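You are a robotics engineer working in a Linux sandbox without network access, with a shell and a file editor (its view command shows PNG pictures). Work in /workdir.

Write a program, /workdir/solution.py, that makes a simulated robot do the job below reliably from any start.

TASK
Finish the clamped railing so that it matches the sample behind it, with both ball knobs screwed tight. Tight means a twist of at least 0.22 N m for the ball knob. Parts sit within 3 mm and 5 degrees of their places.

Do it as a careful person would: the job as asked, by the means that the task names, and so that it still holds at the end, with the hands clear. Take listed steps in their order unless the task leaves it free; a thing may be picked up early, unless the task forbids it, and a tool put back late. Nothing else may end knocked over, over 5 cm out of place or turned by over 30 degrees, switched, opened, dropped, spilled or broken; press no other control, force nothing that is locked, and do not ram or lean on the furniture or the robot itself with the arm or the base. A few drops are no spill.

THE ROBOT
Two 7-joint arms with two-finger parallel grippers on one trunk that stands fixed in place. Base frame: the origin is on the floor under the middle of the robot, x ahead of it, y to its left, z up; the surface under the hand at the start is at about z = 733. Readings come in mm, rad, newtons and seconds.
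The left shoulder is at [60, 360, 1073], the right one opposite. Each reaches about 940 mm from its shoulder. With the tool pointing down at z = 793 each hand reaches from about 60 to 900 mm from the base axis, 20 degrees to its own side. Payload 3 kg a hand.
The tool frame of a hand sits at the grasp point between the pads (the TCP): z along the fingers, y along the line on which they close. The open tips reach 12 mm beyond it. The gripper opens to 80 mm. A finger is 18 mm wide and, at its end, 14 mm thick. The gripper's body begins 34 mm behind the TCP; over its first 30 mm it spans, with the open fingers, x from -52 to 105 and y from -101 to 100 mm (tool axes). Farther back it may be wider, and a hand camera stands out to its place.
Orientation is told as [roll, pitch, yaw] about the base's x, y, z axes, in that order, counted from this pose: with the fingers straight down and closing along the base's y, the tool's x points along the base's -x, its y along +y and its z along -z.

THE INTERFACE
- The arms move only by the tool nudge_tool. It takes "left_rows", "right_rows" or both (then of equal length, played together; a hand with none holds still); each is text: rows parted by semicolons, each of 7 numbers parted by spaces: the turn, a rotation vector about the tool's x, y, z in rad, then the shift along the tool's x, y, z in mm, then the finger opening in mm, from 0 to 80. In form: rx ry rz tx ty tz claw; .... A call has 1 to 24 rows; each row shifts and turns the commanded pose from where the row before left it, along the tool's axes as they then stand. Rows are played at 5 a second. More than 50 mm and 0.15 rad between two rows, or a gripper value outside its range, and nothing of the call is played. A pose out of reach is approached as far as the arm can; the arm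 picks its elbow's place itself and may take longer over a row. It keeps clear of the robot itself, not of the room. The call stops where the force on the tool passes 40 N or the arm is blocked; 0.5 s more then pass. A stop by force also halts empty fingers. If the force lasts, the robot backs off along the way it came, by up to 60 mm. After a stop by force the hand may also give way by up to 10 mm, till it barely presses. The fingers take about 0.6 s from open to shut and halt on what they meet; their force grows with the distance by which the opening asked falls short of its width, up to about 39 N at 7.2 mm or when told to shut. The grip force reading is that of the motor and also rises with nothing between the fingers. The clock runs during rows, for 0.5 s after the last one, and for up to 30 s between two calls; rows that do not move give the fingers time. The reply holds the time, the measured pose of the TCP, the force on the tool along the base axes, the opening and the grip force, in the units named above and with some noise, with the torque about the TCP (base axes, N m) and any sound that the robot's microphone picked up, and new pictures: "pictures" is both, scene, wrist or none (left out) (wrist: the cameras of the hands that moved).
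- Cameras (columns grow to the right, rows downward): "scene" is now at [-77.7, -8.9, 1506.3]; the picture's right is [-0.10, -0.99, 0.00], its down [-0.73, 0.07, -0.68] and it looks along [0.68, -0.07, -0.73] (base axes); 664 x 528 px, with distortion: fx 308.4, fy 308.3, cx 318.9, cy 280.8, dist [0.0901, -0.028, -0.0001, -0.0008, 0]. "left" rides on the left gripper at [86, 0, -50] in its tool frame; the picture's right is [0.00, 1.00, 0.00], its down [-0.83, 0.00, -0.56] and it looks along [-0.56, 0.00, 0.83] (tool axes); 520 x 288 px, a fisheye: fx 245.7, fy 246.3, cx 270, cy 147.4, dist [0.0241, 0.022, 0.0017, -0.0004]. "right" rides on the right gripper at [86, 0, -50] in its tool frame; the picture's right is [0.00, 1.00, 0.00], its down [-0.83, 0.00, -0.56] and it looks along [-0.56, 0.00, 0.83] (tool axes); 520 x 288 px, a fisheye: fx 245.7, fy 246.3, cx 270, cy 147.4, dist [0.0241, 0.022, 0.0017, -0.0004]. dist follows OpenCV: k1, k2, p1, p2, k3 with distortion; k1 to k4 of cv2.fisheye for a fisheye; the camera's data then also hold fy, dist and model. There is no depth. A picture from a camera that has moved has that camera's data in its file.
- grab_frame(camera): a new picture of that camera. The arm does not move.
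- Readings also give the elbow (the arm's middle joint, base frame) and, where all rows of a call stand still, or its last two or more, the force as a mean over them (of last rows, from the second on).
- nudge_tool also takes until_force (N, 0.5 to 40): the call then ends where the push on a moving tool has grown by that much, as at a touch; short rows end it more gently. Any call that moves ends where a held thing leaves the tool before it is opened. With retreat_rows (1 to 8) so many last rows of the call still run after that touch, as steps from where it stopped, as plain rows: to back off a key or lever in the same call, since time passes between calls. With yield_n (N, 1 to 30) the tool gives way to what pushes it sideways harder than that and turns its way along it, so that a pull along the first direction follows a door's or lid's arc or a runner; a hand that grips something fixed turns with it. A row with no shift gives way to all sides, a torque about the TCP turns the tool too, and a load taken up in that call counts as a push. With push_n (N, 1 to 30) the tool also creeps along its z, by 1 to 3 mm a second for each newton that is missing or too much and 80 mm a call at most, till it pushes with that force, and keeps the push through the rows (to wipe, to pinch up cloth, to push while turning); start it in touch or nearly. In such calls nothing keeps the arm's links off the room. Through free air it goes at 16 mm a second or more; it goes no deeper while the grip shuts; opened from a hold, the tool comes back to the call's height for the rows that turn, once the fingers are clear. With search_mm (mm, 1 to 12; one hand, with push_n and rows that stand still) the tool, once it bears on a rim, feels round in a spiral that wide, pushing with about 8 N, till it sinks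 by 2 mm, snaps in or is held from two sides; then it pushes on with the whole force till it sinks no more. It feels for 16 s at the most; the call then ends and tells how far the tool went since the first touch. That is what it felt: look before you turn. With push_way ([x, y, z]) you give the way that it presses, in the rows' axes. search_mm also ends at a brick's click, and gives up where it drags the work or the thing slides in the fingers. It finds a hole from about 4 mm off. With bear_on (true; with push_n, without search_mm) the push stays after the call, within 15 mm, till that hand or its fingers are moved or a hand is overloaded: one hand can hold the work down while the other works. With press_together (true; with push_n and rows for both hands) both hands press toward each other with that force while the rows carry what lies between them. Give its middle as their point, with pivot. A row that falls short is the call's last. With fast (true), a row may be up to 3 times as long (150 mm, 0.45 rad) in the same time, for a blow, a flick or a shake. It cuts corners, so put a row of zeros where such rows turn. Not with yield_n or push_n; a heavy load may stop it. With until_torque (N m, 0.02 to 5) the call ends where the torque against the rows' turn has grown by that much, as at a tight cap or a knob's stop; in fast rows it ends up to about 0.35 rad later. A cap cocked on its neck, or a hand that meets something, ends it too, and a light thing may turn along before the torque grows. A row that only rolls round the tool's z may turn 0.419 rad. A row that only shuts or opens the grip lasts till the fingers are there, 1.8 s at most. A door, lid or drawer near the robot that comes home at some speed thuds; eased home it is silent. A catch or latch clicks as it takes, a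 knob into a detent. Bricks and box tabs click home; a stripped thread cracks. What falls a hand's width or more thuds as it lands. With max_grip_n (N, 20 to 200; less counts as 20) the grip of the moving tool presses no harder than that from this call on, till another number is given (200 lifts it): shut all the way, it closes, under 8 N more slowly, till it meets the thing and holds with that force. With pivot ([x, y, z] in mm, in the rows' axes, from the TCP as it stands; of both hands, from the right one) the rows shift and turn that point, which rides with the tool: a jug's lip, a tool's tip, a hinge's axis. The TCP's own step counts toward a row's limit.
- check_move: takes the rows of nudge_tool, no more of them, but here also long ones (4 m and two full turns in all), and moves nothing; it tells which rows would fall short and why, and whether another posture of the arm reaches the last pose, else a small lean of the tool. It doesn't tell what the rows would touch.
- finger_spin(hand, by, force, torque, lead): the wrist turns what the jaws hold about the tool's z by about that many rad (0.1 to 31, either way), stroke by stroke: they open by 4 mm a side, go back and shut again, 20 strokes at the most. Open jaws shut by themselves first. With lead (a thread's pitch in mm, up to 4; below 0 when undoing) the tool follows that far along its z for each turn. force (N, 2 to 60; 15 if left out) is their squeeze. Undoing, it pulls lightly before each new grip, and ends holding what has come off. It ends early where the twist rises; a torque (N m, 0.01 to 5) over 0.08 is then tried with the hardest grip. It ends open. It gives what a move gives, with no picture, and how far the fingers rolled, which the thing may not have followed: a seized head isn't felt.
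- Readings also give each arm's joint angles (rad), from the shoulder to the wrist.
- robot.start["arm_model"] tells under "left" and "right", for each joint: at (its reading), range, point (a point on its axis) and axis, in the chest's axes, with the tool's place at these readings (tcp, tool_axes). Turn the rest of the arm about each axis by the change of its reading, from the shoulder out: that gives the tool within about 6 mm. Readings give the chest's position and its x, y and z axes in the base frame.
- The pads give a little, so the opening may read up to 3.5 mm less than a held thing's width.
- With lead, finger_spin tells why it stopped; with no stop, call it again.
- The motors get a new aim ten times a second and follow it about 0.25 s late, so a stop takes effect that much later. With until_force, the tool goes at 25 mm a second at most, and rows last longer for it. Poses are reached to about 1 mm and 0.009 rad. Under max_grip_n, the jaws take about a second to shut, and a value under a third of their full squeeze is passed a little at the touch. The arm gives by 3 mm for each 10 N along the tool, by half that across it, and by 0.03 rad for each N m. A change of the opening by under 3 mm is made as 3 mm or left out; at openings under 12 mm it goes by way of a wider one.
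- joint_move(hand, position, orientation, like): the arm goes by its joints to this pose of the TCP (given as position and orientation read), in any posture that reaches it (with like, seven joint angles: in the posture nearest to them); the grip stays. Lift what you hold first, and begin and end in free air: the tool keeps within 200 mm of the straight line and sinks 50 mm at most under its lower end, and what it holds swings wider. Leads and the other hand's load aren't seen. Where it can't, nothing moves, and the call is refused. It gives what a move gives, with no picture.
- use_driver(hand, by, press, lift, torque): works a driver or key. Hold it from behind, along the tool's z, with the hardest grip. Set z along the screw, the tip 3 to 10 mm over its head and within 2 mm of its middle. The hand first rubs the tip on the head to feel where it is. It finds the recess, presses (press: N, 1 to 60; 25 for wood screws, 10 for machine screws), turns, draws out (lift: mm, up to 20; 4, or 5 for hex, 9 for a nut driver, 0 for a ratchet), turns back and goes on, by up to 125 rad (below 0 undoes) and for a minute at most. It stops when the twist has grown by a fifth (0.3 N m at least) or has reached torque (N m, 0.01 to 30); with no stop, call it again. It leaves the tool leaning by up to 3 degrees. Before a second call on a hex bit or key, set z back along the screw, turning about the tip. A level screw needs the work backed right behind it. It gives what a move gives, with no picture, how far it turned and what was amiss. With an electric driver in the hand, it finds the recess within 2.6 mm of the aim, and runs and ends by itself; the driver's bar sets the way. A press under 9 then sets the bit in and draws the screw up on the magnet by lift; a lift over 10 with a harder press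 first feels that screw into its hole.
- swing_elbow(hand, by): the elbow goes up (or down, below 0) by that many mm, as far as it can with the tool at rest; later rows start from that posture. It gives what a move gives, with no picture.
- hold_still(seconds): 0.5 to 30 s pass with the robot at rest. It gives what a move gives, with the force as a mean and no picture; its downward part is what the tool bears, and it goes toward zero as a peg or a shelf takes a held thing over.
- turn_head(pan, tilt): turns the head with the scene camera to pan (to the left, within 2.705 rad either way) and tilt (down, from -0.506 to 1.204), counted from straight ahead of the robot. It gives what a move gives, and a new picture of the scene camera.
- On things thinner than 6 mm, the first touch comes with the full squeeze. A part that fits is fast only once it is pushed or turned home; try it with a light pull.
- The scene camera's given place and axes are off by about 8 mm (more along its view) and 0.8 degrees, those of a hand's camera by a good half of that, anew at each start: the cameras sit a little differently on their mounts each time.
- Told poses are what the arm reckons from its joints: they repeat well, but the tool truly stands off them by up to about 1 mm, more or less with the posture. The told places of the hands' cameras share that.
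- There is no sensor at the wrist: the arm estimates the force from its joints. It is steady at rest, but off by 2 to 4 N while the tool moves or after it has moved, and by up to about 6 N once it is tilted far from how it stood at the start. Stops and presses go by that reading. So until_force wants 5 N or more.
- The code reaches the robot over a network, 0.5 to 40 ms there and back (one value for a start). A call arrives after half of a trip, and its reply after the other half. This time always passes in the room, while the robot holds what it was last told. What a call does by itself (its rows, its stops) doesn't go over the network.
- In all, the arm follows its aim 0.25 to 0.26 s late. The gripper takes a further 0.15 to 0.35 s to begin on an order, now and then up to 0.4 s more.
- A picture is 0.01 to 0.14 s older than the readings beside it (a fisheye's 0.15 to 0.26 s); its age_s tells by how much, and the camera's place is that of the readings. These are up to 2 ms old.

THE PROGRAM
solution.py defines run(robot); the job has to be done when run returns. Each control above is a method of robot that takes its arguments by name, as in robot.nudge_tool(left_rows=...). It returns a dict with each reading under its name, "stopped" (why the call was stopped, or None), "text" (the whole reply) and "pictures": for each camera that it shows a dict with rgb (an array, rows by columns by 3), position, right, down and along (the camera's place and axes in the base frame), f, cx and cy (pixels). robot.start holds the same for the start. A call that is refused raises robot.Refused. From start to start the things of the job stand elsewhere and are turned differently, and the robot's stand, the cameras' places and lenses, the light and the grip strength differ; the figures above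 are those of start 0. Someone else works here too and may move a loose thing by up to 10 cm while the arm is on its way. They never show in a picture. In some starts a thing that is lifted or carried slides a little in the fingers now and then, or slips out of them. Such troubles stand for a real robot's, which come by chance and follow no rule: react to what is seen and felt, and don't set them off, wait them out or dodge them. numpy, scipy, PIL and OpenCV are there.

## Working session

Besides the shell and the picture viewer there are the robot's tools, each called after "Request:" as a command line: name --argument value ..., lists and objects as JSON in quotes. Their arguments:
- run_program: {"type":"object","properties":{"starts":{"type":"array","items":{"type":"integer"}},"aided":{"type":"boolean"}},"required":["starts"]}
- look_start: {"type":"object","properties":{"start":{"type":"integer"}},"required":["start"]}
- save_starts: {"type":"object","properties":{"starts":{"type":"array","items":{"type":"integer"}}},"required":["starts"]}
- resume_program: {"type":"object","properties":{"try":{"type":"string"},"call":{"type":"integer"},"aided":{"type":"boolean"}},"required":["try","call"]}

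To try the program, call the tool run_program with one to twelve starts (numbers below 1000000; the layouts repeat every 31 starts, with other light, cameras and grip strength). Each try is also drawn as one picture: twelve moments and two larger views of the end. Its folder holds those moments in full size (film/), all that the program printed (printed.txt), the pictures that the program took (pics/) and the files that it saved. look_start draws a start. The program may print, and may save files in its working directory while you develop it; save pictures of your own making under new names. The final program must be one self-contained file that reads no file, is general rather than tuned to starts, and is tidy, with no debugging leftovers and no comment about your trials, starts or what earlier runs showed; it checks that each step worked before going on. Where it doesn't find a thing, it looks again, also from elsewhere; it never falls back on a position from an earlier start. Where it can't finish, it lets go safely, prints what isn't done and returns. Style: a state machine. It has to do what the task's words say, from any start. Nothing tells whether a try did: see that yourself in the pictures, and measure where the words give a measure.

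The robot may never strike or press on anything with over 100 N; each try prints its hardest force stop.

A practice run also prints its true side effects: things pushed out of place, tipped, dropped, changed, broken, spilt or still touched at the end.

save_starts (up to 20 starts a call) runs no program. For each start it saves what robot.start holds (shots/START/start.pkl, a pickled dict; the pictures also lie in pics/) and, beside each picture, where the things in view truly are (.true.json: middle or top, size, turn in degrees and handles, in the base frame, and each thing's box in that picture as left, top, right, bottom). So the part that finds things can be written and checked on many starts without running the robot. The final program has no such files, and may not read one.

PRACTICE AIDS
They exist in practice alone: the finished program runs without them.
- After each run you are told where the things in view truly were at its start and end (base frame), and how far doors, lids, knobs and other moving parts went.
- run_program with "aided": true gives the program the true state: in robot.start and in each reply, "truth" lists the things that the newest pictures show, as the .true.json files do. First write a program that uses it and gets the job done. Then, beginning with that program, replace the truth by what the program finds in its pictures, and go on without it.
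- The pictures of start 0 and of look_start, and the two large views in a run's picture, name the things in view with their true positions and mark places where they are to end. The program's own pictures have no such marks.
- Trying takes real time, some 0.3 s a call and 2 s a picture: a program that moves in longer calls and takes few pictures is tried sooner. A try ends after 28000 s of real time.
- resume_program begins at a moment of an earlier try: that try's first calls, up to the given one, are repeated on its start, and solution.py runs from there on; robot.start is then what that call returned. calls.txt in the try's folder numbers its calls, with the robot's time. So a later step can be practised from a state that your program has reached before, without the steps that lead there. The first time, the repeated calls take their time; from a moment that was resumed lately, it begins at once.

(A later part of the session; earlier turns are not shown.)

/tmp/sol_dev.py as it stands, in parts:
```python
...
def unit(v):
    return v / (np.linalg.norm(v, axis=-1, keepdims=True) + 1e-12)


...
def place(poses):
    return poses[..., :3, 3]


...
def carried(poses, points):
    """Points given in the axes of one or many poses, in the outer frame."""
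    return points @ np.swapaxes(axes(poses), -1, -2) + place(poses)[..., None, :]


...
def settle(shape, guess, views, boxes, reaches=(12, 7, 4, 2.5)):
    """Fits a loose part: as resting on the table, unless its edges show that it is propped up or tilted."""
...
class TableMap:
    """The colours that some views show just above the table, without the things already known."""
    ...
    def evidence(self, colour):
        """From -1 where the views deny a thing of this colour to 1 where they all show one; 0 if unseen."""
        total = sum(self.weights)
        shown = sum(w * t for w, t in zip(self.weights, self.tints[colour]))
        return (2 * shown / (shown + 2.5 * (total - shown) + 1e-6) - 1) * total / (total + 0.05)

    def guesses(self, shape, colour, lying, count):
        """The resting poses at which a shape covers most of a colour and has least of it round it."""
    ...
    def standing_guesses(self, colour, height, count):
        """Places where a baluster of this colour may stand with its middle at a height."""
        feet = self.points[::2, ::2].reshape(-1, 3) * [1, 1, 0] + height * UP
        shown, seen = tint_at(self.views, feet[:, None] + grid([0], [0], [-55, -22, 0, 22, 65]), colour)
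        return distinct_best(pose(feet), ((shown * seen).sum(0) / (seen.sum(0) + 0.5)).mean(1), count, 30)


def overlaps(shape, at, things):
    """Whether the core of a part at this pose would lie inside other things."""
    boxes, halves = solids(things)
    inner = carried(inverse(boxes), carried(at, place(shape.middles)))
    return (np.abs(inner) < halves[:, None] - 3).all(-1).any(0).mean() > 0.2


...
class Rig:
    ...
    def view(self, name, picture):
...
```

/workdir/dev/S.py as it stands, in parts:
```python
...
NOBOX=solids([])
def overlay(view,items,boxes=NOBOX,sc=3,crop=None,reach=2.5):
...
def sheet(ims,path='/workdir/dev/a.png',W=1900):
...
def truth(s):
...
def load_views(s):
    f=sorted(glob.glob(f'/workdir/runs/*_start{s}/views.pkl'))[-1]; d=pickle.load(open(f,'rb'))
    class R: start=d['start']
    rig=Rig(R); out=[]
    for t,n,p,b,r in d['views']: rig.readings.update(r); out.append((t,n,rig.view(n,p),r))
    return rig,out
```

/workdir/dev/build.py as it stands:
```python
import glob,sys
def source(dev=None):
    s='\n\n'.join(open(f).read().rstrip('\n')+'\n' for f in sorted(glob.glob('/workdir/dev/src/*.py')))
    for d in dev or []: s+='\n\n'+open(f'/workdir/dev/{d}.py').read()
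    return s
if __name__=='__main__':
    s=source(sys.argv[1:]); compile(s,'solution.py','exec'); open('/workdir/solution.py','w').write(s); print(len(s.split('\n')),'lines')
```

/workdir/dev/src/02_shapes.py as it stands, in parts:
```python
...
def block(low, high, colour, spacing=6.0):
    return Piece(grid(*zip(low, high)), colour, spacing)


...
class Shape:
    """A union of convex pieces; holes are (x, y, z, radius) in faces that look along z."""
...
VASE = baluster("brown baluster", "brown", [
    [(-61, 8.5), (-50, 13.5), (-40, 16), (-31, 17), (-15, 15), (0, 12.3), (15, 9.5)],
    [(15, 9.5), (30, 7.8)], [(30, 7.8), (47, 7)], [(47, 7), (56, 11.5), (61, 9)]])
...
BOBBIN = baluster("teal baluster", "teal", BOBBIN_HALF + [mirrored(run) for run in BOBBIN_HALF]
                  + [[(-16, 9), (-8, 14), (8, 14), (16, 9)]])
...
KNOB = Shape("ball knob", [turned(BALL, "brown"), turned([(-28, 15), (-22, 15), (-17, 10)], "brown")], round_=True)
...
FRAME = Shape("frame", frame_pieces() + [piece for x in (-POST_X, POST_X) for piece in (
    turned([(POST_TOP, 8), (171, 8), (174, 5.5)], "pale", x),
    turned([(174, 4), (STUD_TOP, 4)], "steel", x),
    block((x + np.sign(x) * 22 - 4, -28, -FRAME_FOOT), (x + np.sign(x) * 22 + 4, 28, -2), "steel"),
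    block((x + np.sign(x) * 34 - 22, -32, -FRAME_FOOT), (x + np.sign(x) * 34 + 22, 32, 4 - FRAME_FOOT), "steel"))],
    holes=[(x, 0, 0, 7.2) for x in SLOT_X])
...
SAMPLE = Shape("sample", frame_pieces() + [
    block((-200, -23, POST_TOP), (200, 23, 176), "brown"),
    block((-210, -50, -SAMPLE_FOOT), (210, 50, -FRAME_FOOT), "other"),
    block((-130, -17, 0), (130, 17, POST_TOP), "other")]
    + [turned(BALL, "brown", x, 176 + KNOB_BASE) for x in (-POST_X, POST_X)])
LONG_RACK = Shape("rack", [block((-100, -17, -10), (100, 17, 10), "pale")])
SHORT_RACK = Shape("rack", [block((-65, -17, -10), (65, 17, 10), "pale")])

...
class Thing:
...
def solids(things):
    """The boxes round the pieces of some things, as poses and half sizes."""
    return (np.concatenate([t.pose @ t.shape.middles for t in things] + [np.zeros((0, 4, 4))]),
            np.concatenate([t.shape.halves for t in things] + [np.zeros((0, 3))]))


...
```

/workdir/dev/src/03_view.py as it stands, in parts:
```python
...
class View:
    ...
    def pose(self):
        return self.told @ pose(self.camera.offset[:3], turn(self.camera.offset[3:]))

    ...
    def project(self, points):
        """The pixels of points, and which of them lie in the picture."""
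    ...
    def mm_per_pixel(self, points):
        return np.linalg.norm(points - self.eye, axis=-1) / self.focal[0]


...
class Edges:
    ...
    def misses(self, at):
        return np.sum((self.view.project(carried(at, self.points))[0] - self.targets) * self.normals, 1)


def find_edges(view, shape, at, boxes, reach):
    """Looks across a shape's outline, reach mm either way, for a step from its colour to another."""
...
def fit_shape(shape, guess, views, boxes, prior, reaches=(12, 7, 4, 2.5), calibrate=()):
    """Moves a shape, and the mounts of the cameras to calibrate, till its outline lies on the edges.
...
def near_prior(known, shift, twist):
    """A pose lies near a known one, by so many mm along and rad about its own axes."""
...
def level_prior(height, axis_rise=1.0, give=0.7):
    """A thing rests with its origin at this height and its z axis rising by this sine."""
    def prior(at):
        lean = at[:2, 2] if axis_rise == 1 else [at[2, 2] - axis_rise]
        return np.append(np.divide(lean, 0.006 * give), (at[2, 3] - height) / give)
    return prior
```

View /workdir/dev/a.png

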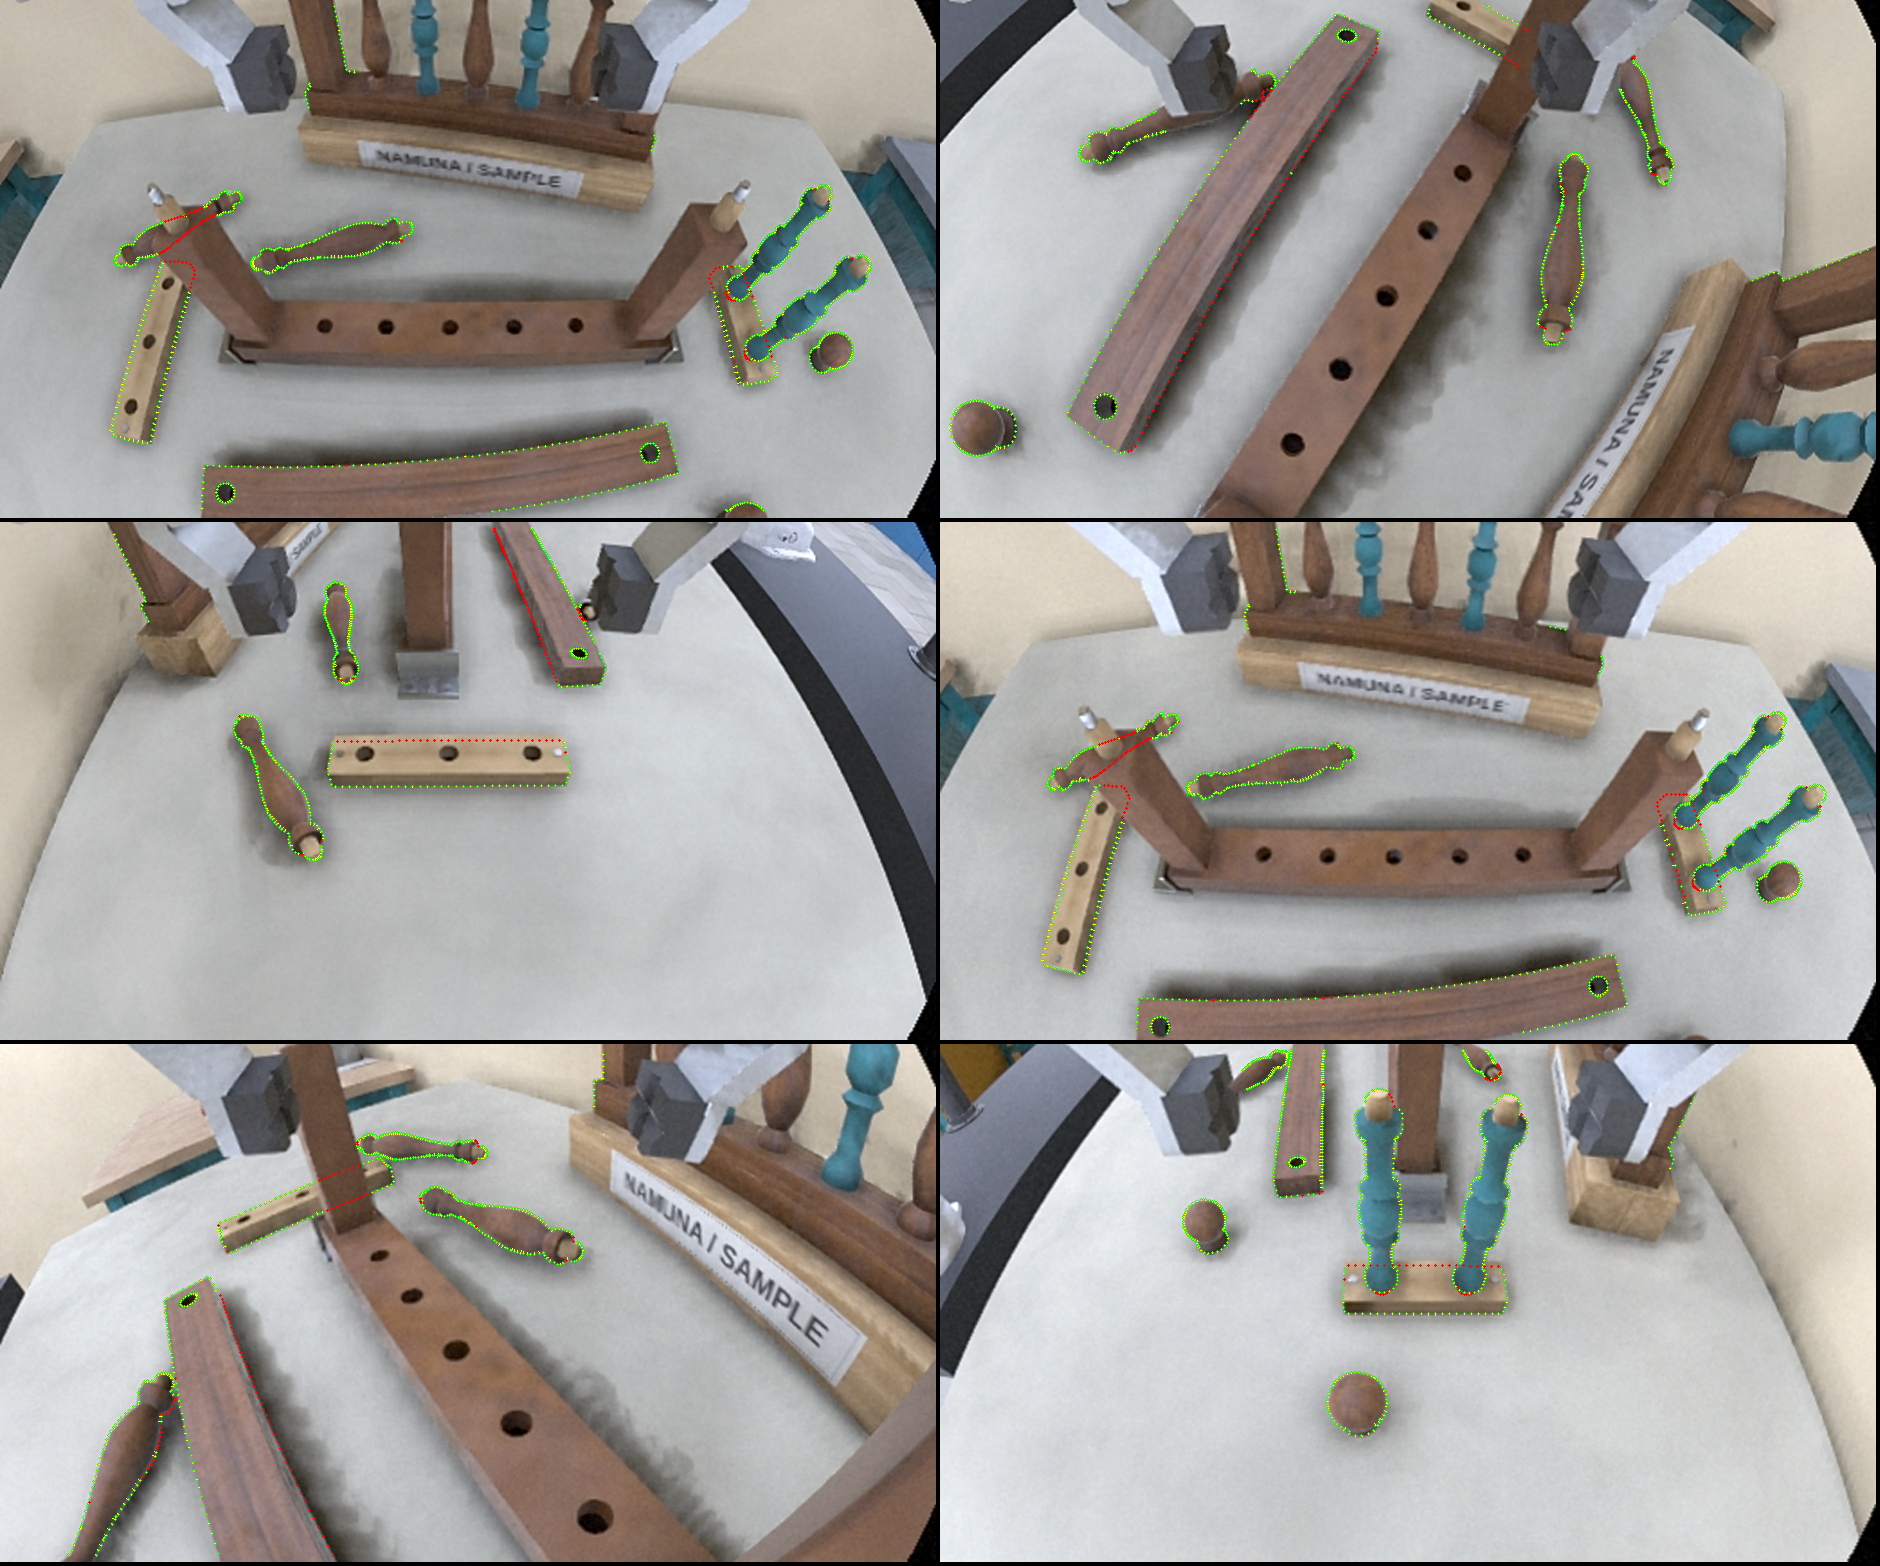

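```bash
cd /workdir/dev; cat > t9.py <<'E'
from S import *
rig,V=load_views(0); F,parts,fixed=truth(0); vs=[v for t,n,v,r in V]
f=fit_shape(FRAME,F,vs,NOBOX,level_prior(769,give=.5),reaches=(22,16,12,8,6,4,2.5,2),calibrate=list(rig.cameras.values()))
fd=[Thing(getattr(sol_dev,n),p) for n,p in pickle.load(open('/tmp/found0.pkl','rb'))]
def cost(sh,at,B,prior):
    g=fit_shape(sh,at,vs,B,prior,reaches=(8,5,3,2)); c=n=0
    for v in vs:
        e=find_edges(v,sh,g.pose,B,3)
        if len(e.points): m=e.misses(g.pose); c+=(e.weights*np.exp(-m**2/1.)).sum(); n+=len(m)
    return round(float(c/n),2),(place(g.pose)-place(F)).round(0).tolist()
for t in fd:
    B=solids([x for x in fd if x is not t])
    if t.shape.name=='rack':
        L=t.shape.halves[0,0]
        print([(l,w,cost(Shape('r',[block((-l,-w,-10),(l,w,10),'pale')]),t.pose,B,level_prior(743))[0]) for l in(L-2,L,L+2) for w in(18,20,22)])
    if t.shape is SAMPLE:
        for w in(28,30,33,36,40,50): print(w,[cost(Shape('r',[block((-l,-w,-94),(l,w,-36),'pale')]+[block((-200,-25,-36),(200,25,150),'other')]),t.pose,B,near_prior(t.pose,[2,10,1],.01)) for l in(205,210)])
E
python3 t9.py
```

```text
28 [(0.11, [247.0, -33.0, 59.0]), (0.15, [247.0, -29.0, 59.0])]
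30 [(0.11, [249.0, -34.0, 59.0]), (0.16, [249.0, -30.0, 59.0])]
33 [(0.12, [252.0, -34.0, 59.0]), (0.16, [252.0, -30.0, 59.0])]
36 [(0.12, [255.0, -35.0, 59.0]), (0.17, [255.0, -31.0, 59.0])]
40 [(0.41, [238.0, -31.0, 59.0]), (0.52, [240.0, -28.0, 59.0])]
50 [(0.44, [248.0, -33.0, 60.0]), (0.54, [249.0, -30.0, 59.0])]
[(np.float64(98.0), 18, 0.58), (np.float64(98.0), 20, 0.83), (np.float64(98.0), 22, 0.55), (np.float64(100.0), 18, 0.64), (np.float64(100.0), 20, 0.88), (np.float64(100.0), 22, 0.6), (np.float64(102.0), 18, 0.56), (np.float64(102.0), 20, 0.8), (np.float64(102.0), 22, 0.52)]
[(np.float64(63.0), 18, 0.61), (np.float64(63.0), 20, 0.73), (np.float64(63.0), 22, 0.57), (np.float64(65.0), 18, 0.71), (np.float64(65.0), 20, 0.81), (np.float64(65.0), 22, 0.62), (np.float64(67.0), 18, 0.59), (np.float64(67.0), 20, 0.65), (np.float64(67.0), 22, 0.42)]
```

```bash
cd /workdir/dev; sed -i 's/(-100, -17, -10), (100, 17, 10)/(-100, -20, -10), (100, 20, 10)/; s/(-65, -17, -10), (65, 17, 10)/(-65, -20, -10), (65, 20, 10)/; s/(210, 50, -FRAME_FOOT), "other")/(210, 50, -FRAME_FOOT), "pale")/' src/02_shapes.py; python3 t8.py 0 21 3 5 8 11 13 16 24 25 28
```

```text
0 [10.3   2.41 -0.14] [ 0.87  0.58 -0.28] 0.9 S [249. -30.  59.] b_t_b_t_b_ 10 [0.3 0.9 1.5 8.8]
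    te[ 1.3 0.2 -0.5]0 te[ 1.4 0.1 -0.4]0 rack[-20. 311. -26.] rack[   6. -310.  -27.] br[ 0.4 0.6 -0.6]0 br[ 0.6 1.3 -0.6]0 br[ 0.4 0.6 -1. ]1 to[ 0.6 0.8 -0.4]0 ba[ 1.6 0.2 -0.9]0 ba[ 1.  0.3 -1.2]0
21 [12.7  -2.26  0.1 ] [0.07 0.89 0.61] 0.87 S [306.  15.  59.] b_t_b_t_b_ 10 [ 0.3  1.1  1.6 10.7]
    te[0.4 0.8 0.2]0 te[0.3 0.9 0.3]0 rack[-20. 310. -25.] rack[   5. -309.  -26.] to[0.7 1. 0.9]0 ba[ 0.7 1. -0.4]0 br[-0.5 -0.2 0.3]0 br[0.3 0.9 0.3]164 br[-1.9 0.  0.2]1 ba[1. 0.2 0.1]0
3 [-10.39  -0.6   -0.16] [-0.44 -0.41 -0.81] 0.77 S [278. -87.  58.] b_t_b_t_b_ 10 [ 0.3  1.5  1.7 15.5]
    te[ 0. -0.3 -0.4]0 rack[-21. 310. -27.] rack[   5. -310.  -27.] br[-0.4 -1. -1. ]1 br[-0.6 -0.5 -1.6]2 te[-0.4 -0.2 -0.6]0 to[-0.5 -0. -0.5]0 ba[-0.2 0.2 -0.3]0 ba[-0.1 -0.9 -0.5]0 br[-0.5 -0.7 -1. ]1
5 [  4.59 -14.17  -0.2 ] [ 0.23  0.11 -0.37] 0.85 S [ 201. -120.   59.] b_t_b_t_b_ 9 [ 0.3  1.1  1.7 12.4]
    te[ 0.6 -0.6 -0.5]0 te[ 0.3 0.2 -0.4]0 rack[-20. 310. -26.] rack[   6. -310.  -27.] br[-0. -0.1 -0.9]0 br[-0.3 0.1 -0.7]0 to[ 0.6 -0. -0.6]0 ba[ 0.3 -0.3 -1.1]0 ba[ 0.5 0.4 -0.7]0
8 [-4.62 -3.51  0.03] [ 0.03 -0.18 -0.17] 0.87 S [304.  70.  59.] b_t_b_t_b_ 10 [ 0.3  0.9  1.6 12.9]
    te[-0.3 -0.7 0.3]0 te[-0.4 -0.2 -0.1]0 br[-0.4 -0.5 -0.2]0 br[-0.6 0.6 -0.2]1 br[-0.6 0. -0.5]171 rack[-20. 310. -26.] rack[   5. -311.  -26.] to[-0.4 -0.2 -0.2]0 ba[-0.7 -0.3 -0.4]0 ba[-0.1 -0.2 0. ]0
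11 [12.51 12.15 -0.06] [0.03 0.07 0.02] 0.88 S [277.  65.  59.] b_t_b_t_b_ 10 [0.3 1.1 1.7 9.2]
    te[ 0.1 -0.3 0.1]0 te[0.1 0.3 0.1]0 rack[-20. 311. -26.] rack[   5. -310.  -26.] br[-0.2 1.5 -0.3]1 br[-0.  0.2 -0.1]1 br[ 0.4 0.5 -0.1]0 to[-0.3 0.1 0.2]0 ba[-0.2 0.7 -0.7]0 ba[-0.1 0.8 0. ]0
13 [-3.87 13.18  0.2 ] [-0.23  0.14  0.18] 0.71 S [310. -23.  59.] b_t_b_t_b_ 9 [ 0.3  1.   1.7 14.3]
    br[ 0.3 0.3 -0.9]1 te[-0.4 0.8 -0.1]0 te[-0.1 -0.5 0.2]0 rack[-20. 310. -25.] rack[   4. -310.  -25.] to[-0.2 -0.3 0.3]0 ba[-0.3 -0.5 0.1]0 ba[-0.2 0.5 0.2]0 br[-0.5 0.7 -0.4]0
16 [ 1.52 -2.67  0.16] [ 0.54  0.03 -0.78] 0.86 S [ 205. -123.   59.] b_t_b_t_b_ 10 [ 0.3  1.   1.6 12.3]
    te[ 0.7 -0. -0.8]0 te[ 0.7 0.6 -0.6]0 rack[-20. 311. -26.] rack[   6. -310.  -27.] br[ 0.4 0.7 -1.1]0 br[-0.1 0.8 -0.9]1 to[ 0.5 -0.7 -0.7]0 ba[ 0.2 -0.5 -1.1]0 ba[ 0.6 -0.1 -0.6]0 br[-0.2 0.9 -1. ]0
24 [ 22.95 -13.82   0.27] [ 1.03 -0.36 -1.2 ] 0.86 S [279.  61.  57.] b_t_b_t_b_ 9 [ 0.3  1.1  1.7 15.3]
    te[ 1.6 0.4 -1.1]0 rack[-20. 310. -26.] rack[   7. -311.  -27.] br[ 0.8 0.1 -1.8]0 br[ 0.7 -1.3 -2. ]1 to[ 0.7 0.1 -1.3]0 ba[ 1.9 -1.2 -1.2]0 ba[ 0.8 -1.8 -1.6]0 br[ 0.5 0.5 -1.5]2
25 [-13.5    4.73  -0.11] [ 0.4   0.3  -0.07] 0.82 S [178.  89.  60.] b_t_b_t_b_ 10 [ 0.3  1.   1.7 13.9]
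    te[ 0.3 -0.4 0.2]0 te[ 0.5 -0.  0.1]0 rack[-19. 310. -26.] rack[   6. -310.  -26.] br[-0.6 -0.9 0.2]5 br[ 0.4 0.3 -0.1]0 to[ 0.3 0.6 -0.1]0 ba[ 0.7 -0.4 -0.1]0 ba[ 0.4 0. -0.3]0 br[ 0. -0.4 -0.6]1
28 [18.88 10.78  0.21] [0.03 0.01 0.41] 0.83 S [269. -75.  60.] b_t_b_t_b_ 10 [0.3 0.9 1.6 8.1]
    te[0.1 0.2 0.2]0 te[0.1 0.2 0.2]0 rack[-20. 310. -25.] rack[   5. -310.  -26.] to[ 0.1 -0.2 0.1]0 br[ 0.5 0.2 -0. ]1 br[0.4 0.2 0.3]1 br[0.5 0.4 0.1]175 ba[-0.2 -0.4 -0.2]0 ba[ 0.1 0.1 -0.2]0
```

```bash
cd /workdir/dev; cat > t10.py <<'E'
from S import *
ims=[]
for s in (5,13,24,21):
    rig,V=load_views(s); F,parts,fixed=truth(s); vs=[v for t,n,v,r in V]
    fd=[Thing(getattr(sol_dev,n),p) for n,p in pickle.load(open(f'/tmp/found{s}.pkl','rb'))]
    f=fit_shape(FRAME,fd[0].pose,vs,NOBOX,level_prior(769,give=.5),reaches=(22,16,12,8,6,4,2.5,2),calibrate=list(rig.cameras.values()))
    if s==21: p=[t for t in fd if t.shape is VASE][1]
    else: p=max(parts,key=lambda p:min(np.linalg.norm(place(p.pose)-place(t.pose)) for t in fd))
    rest=[t for t in fd if t is not p]; B=solids(rest); T=TableMap(vs,place(F),rest); col=p.shape.pieces[-1].colour
    gs=T.guesses(p.shape,col,True,3) if p.shape is VASE else T.standing_guesses(col,828,4)
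    print(s,place(p.pose),p.pose[:3,2])
    near=sorted(vs,key=lambda view: np.linalg.norm(view.eye - place(p.pose))+ 1e4 * (not view.project(place(p.pose))[1]))[:7]
    for g in gs+[p.pose]:
        f=settle(p.shape,g,near,B); print('   ',place(g),g[:3,2],'->',place(f.pose),f.pose[:3,2],round(f.support,2),f.count,overlaps(p.shape,g,rest),overlaps(p.shape,f.pose,rest))
    ev=((T.evidence(col)[::-1,::-1]+1)*127).astype(np.uint8); ims.append(cv2.cvtColor(ev,cv2.COLOR_GRAY2BGR))
    ims+=[overlay(v,[(p.shape,f.pose)],B,sc=2,crop=10) for v in near[:4]]
sheet(ims)
E
python3 t10.py
```

```text
5 [682. -89. 760.] [-0.38 -0.9   0.19]
    [682. -89. 749.] [-0.67 -0.74 -0.04] -> [681.7  -89.43 758.89] [-0.68 -0.71  0.19] 0.82 597 True False
    [715. -56. 749.] [ 0.74  0.67 -0.04] -> [715.98 -53.82 751.25] [ 0.69  0.71 -0.15] 0.39 288 False False
    [ 658. -110.  749.] [-0.74 -0.67 -0.04] -> [ 664.37 -104.    751.87] [-0.71 -0.71  0.01] 0.31 183 True True
    [682. -89. 760.] [-0.38 -0.9   0.19] -> [681.67 -89.4  758.76] [-0.68 -0.71  0.19] 0.81 588 False False
13 [586.   5. 760.] [0.87 0.45 0.19]
    [585.   7. 749.] [-0.67 -0.74 -0.04] -> [585.91   5.42 759.89] [-0.66 -0.73  0.19] 0.74 539 True False
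    [627.  49. 749.] [ 0.74  0.67 -0.04] -> [626.57  48.98 749.74] [ 0.69  0.7  -0.16] 0.37 230 True True
    [564. -17. 749.] [ 0.67  0.74 -0.04] -> [566.91 -16.85 753.07] [ 0.67  0.74 -0.  ] 0.2 124 True True
    [586.   5. 760.] [0.87 0.45 0.19] -> [583.32   3.77 761.49] [0.84 0.55 0.01] 0.22 158 True False
24 [ 780. -660.  828.] [0. 0. 1.]
    [ 716. -656.  828.] [0. 0. 1.] -> [ 711.06 -660.79  827.12] [-0. -0.  1.] 0.65 34 True True
    [ 338. -920.  828.] [0. 0. 1.] -> [ 350.37 -900.26  828.03] [-0. -0.  1.] 0.07 8 False False
    [ 716. -692.  828.] [0. 0. 1.] -> [ 713.74 -681.32  827.98] [-0. -0.  1.] 0.14 27 False False
    [ 368. -986.  828.] [0. 0. 1.] -> [ 373.45 -984.51  811.92] [-0.02 -0.06  1.  ] 0.07 7 False False
    [ 780. -660.  828.] [0. 0. 1.] -> [ 781.5  -660.3   826.65] [-0. -0.  1.] 0.88 522 False False
21 [ 638.29 -214.14  749.34] [-0.28 -0.96 -0.04]
    [ 639. -214.  749.] [-0.31 -0.95 -0.04] -> [ 638.32 -214.11  749.32] [-0.28 -0.96 -0.04] 0.79 643 False False
    [ 651. -172.  749.] [ 0.31  0.95 -0.04] -> [ 652.12 -167.64  749.41] [ 0.26  0.97 -0.04] 0.38 203 False True
    [ 630. -244.  749.] [-0.21 -0.98 -0.04] -> [ 635.45 -232.42  749.66] [-0.29 -0.96  0.01] 0.26 216 False False
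    [ 638.29 -214.14  749.34] [-0.28 -0.96 -0.04] -> [ 638.33 -214.1   749.26] [-0.28 -0.96 -0.04] 0.8 646 False False
```

View /workdir/dev/a.png

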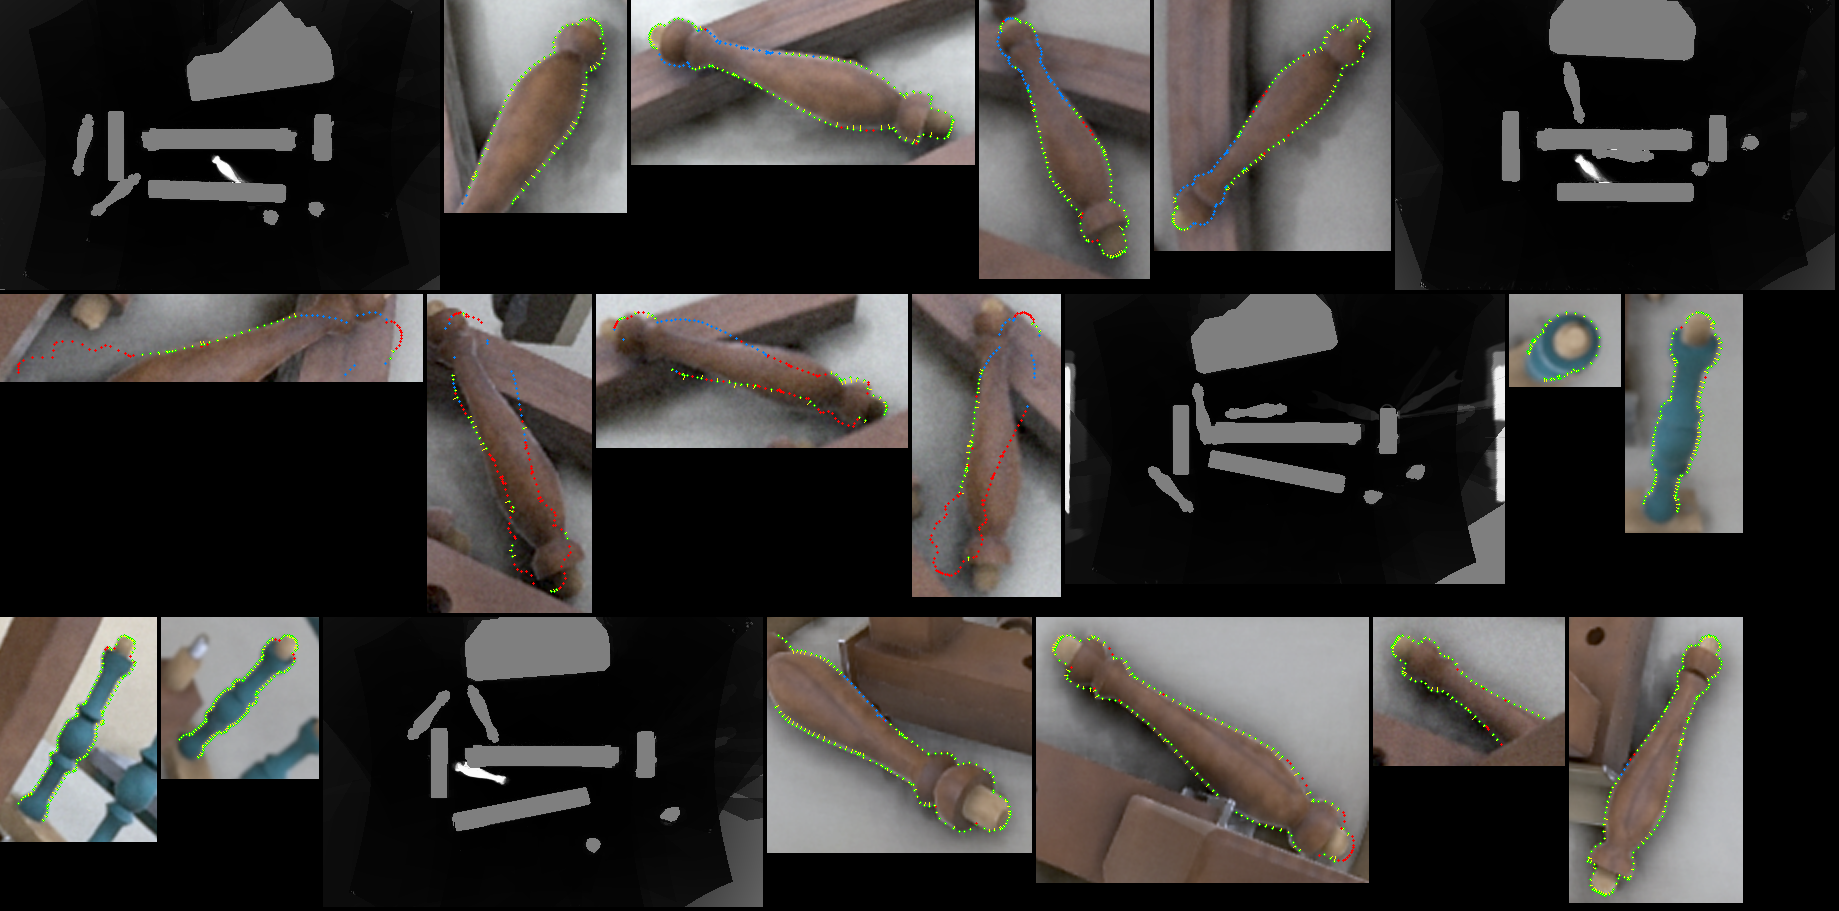

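```bash
cd /workdir/dev; cat > t11.py <<'E'
from S import *
acc={VASE:[],BOBBIN:[],KNOB:[]}
for s in (0,21,5,8,11,16,28):
    rig,V=load_views(s); vs=[v for t,n,v,r in V]
    fd=[Thing(getattr(sol_dev,n),p) for n,p in pickle.load(open(f'/tmp/found{s}.pkl','rb'))]
    f=fit_shape(FRAME,fd[0].pose,vs,NOBOX,level_prior(769,give=.5),reaches=(22,16,12,8,6,4,2.5,2),calibrate=list(rig.cameras.values()))
    for t in fd:
        if t.shape in acc:
            B=solids([x for x in fd if x is not t])
            for v in vs:
                d=v.eye-place(t.pose)
                if np.linalg.norm(d)<330 and abs(unit(d)@t.pose[:3,2])<(.5 if t.shape is not KNOB else .75):
                    g=fit_shape(t.shape,t.pose,[v],B,near_prior(t.pose,.7,.003),reaches=(3,)); e=find_edges(v,t.shape,g.pose,B,3)
                    if len(e.points):
                        m=-e.misses(g.pose)*v.mm_per_pixel(carried(g.pose,e.points)); k=e.weights>.7
                        acc[t.shape]+=list(zip(e.points[k,2],np.hypot(*e.points[k,:2].T),m[k]))
for sh,a in acc.items():
    a=np.array(a); print(sh.name,len(a))
    if sh is BOBBIN: a[:,0]=abs(a[:,0])
    key=np.round(a[:,0]/(3 if sh is not VASE else 4))
    print(' '.join(f'{a[key==k,0].mean():.0f}:{a[key==k,1].mean():.1f}{np.median(a[key==k,2]):+.1f}' for k in np.unique(key) if (key==k).sum()>5))
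E
python3 t11.py; python3 - <<'E'
import sys; sys.path.insert(0,'/workdir/dev')
from S import *
import cv2
im=cv2.imread(sorted(glob.glob('/workdir/runs/012_start0/pics/*right.png'))[2])[::-1,::-1]
log=pickle.load(open('/workdir/runs/004_start0/log.pkl','rb')); P={t:r['pictures'][c]['rgb'][::-1,::-1,::-1] for t,c,r in log}
g=lambda i:cv2.resize((255*(i/255.)**.6).astype(np.uint8),None,fx=3,fy=3,interpolation=cv2.INTER_CUBIC)
sheet([g(P['fixnear'][40:120,60:230]),g(P['knob'][80:200,200:320]),g(P['brown'][30:250,150:380])])
E
```

```text
brown baluster 3051
-88:5.2-0.4 -84:7.0-0.3 -80:7.0+0.0 -75:12.7-0.2 -73:13.1-0.5 -68:13.0-0.5 -64:11.2-0.4 -60:9.3-0.5 -56:11.1-0.6 -52:12.7-0.8 -49:13.9-0.7 -45:14.8-0.4 -40:16.0-0.7 -36:16.6-0.3 -32:16.9-0.5 -28:16.7-0.4 -23:16.1-0.2 -20:15.7-0.2 -16:15.3+0.1 -13:14.8-0.2 -9:14.1-0.2 -6:13.4+0.0 0:12.4+0.0 6:11.3+0.1 9:10.6+0.2 13:9.9+0.1 16:9.4+0.3 21:8.9-0.3 24:8.5-0.5 28:8.1-0.3 31:7.8-0.1 35:7.6-0.2 40:7.4-0.2 45:7.1+0.1 48:7.4+0.1 52:9.3-0.0 56:11.0-0.3 60:9.6-0.6 64:11.1-0.7 68:13.0-0.6 73:13.1-0.4 75:12.2-0.4 80:7.0-0.0 84:7.0-0.1 88:5.1-0.5
teal baluster 0Traceback (most recent call last):
  File "/workdir/dev/t11.py", line 19, in <module>
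    if sh is BOBBIN: a[:,0]=abs(a[:,0])
                                ~^^^^^
IndexError: too many indices for array: array is 1-dimensional, but 2 were indexed
```

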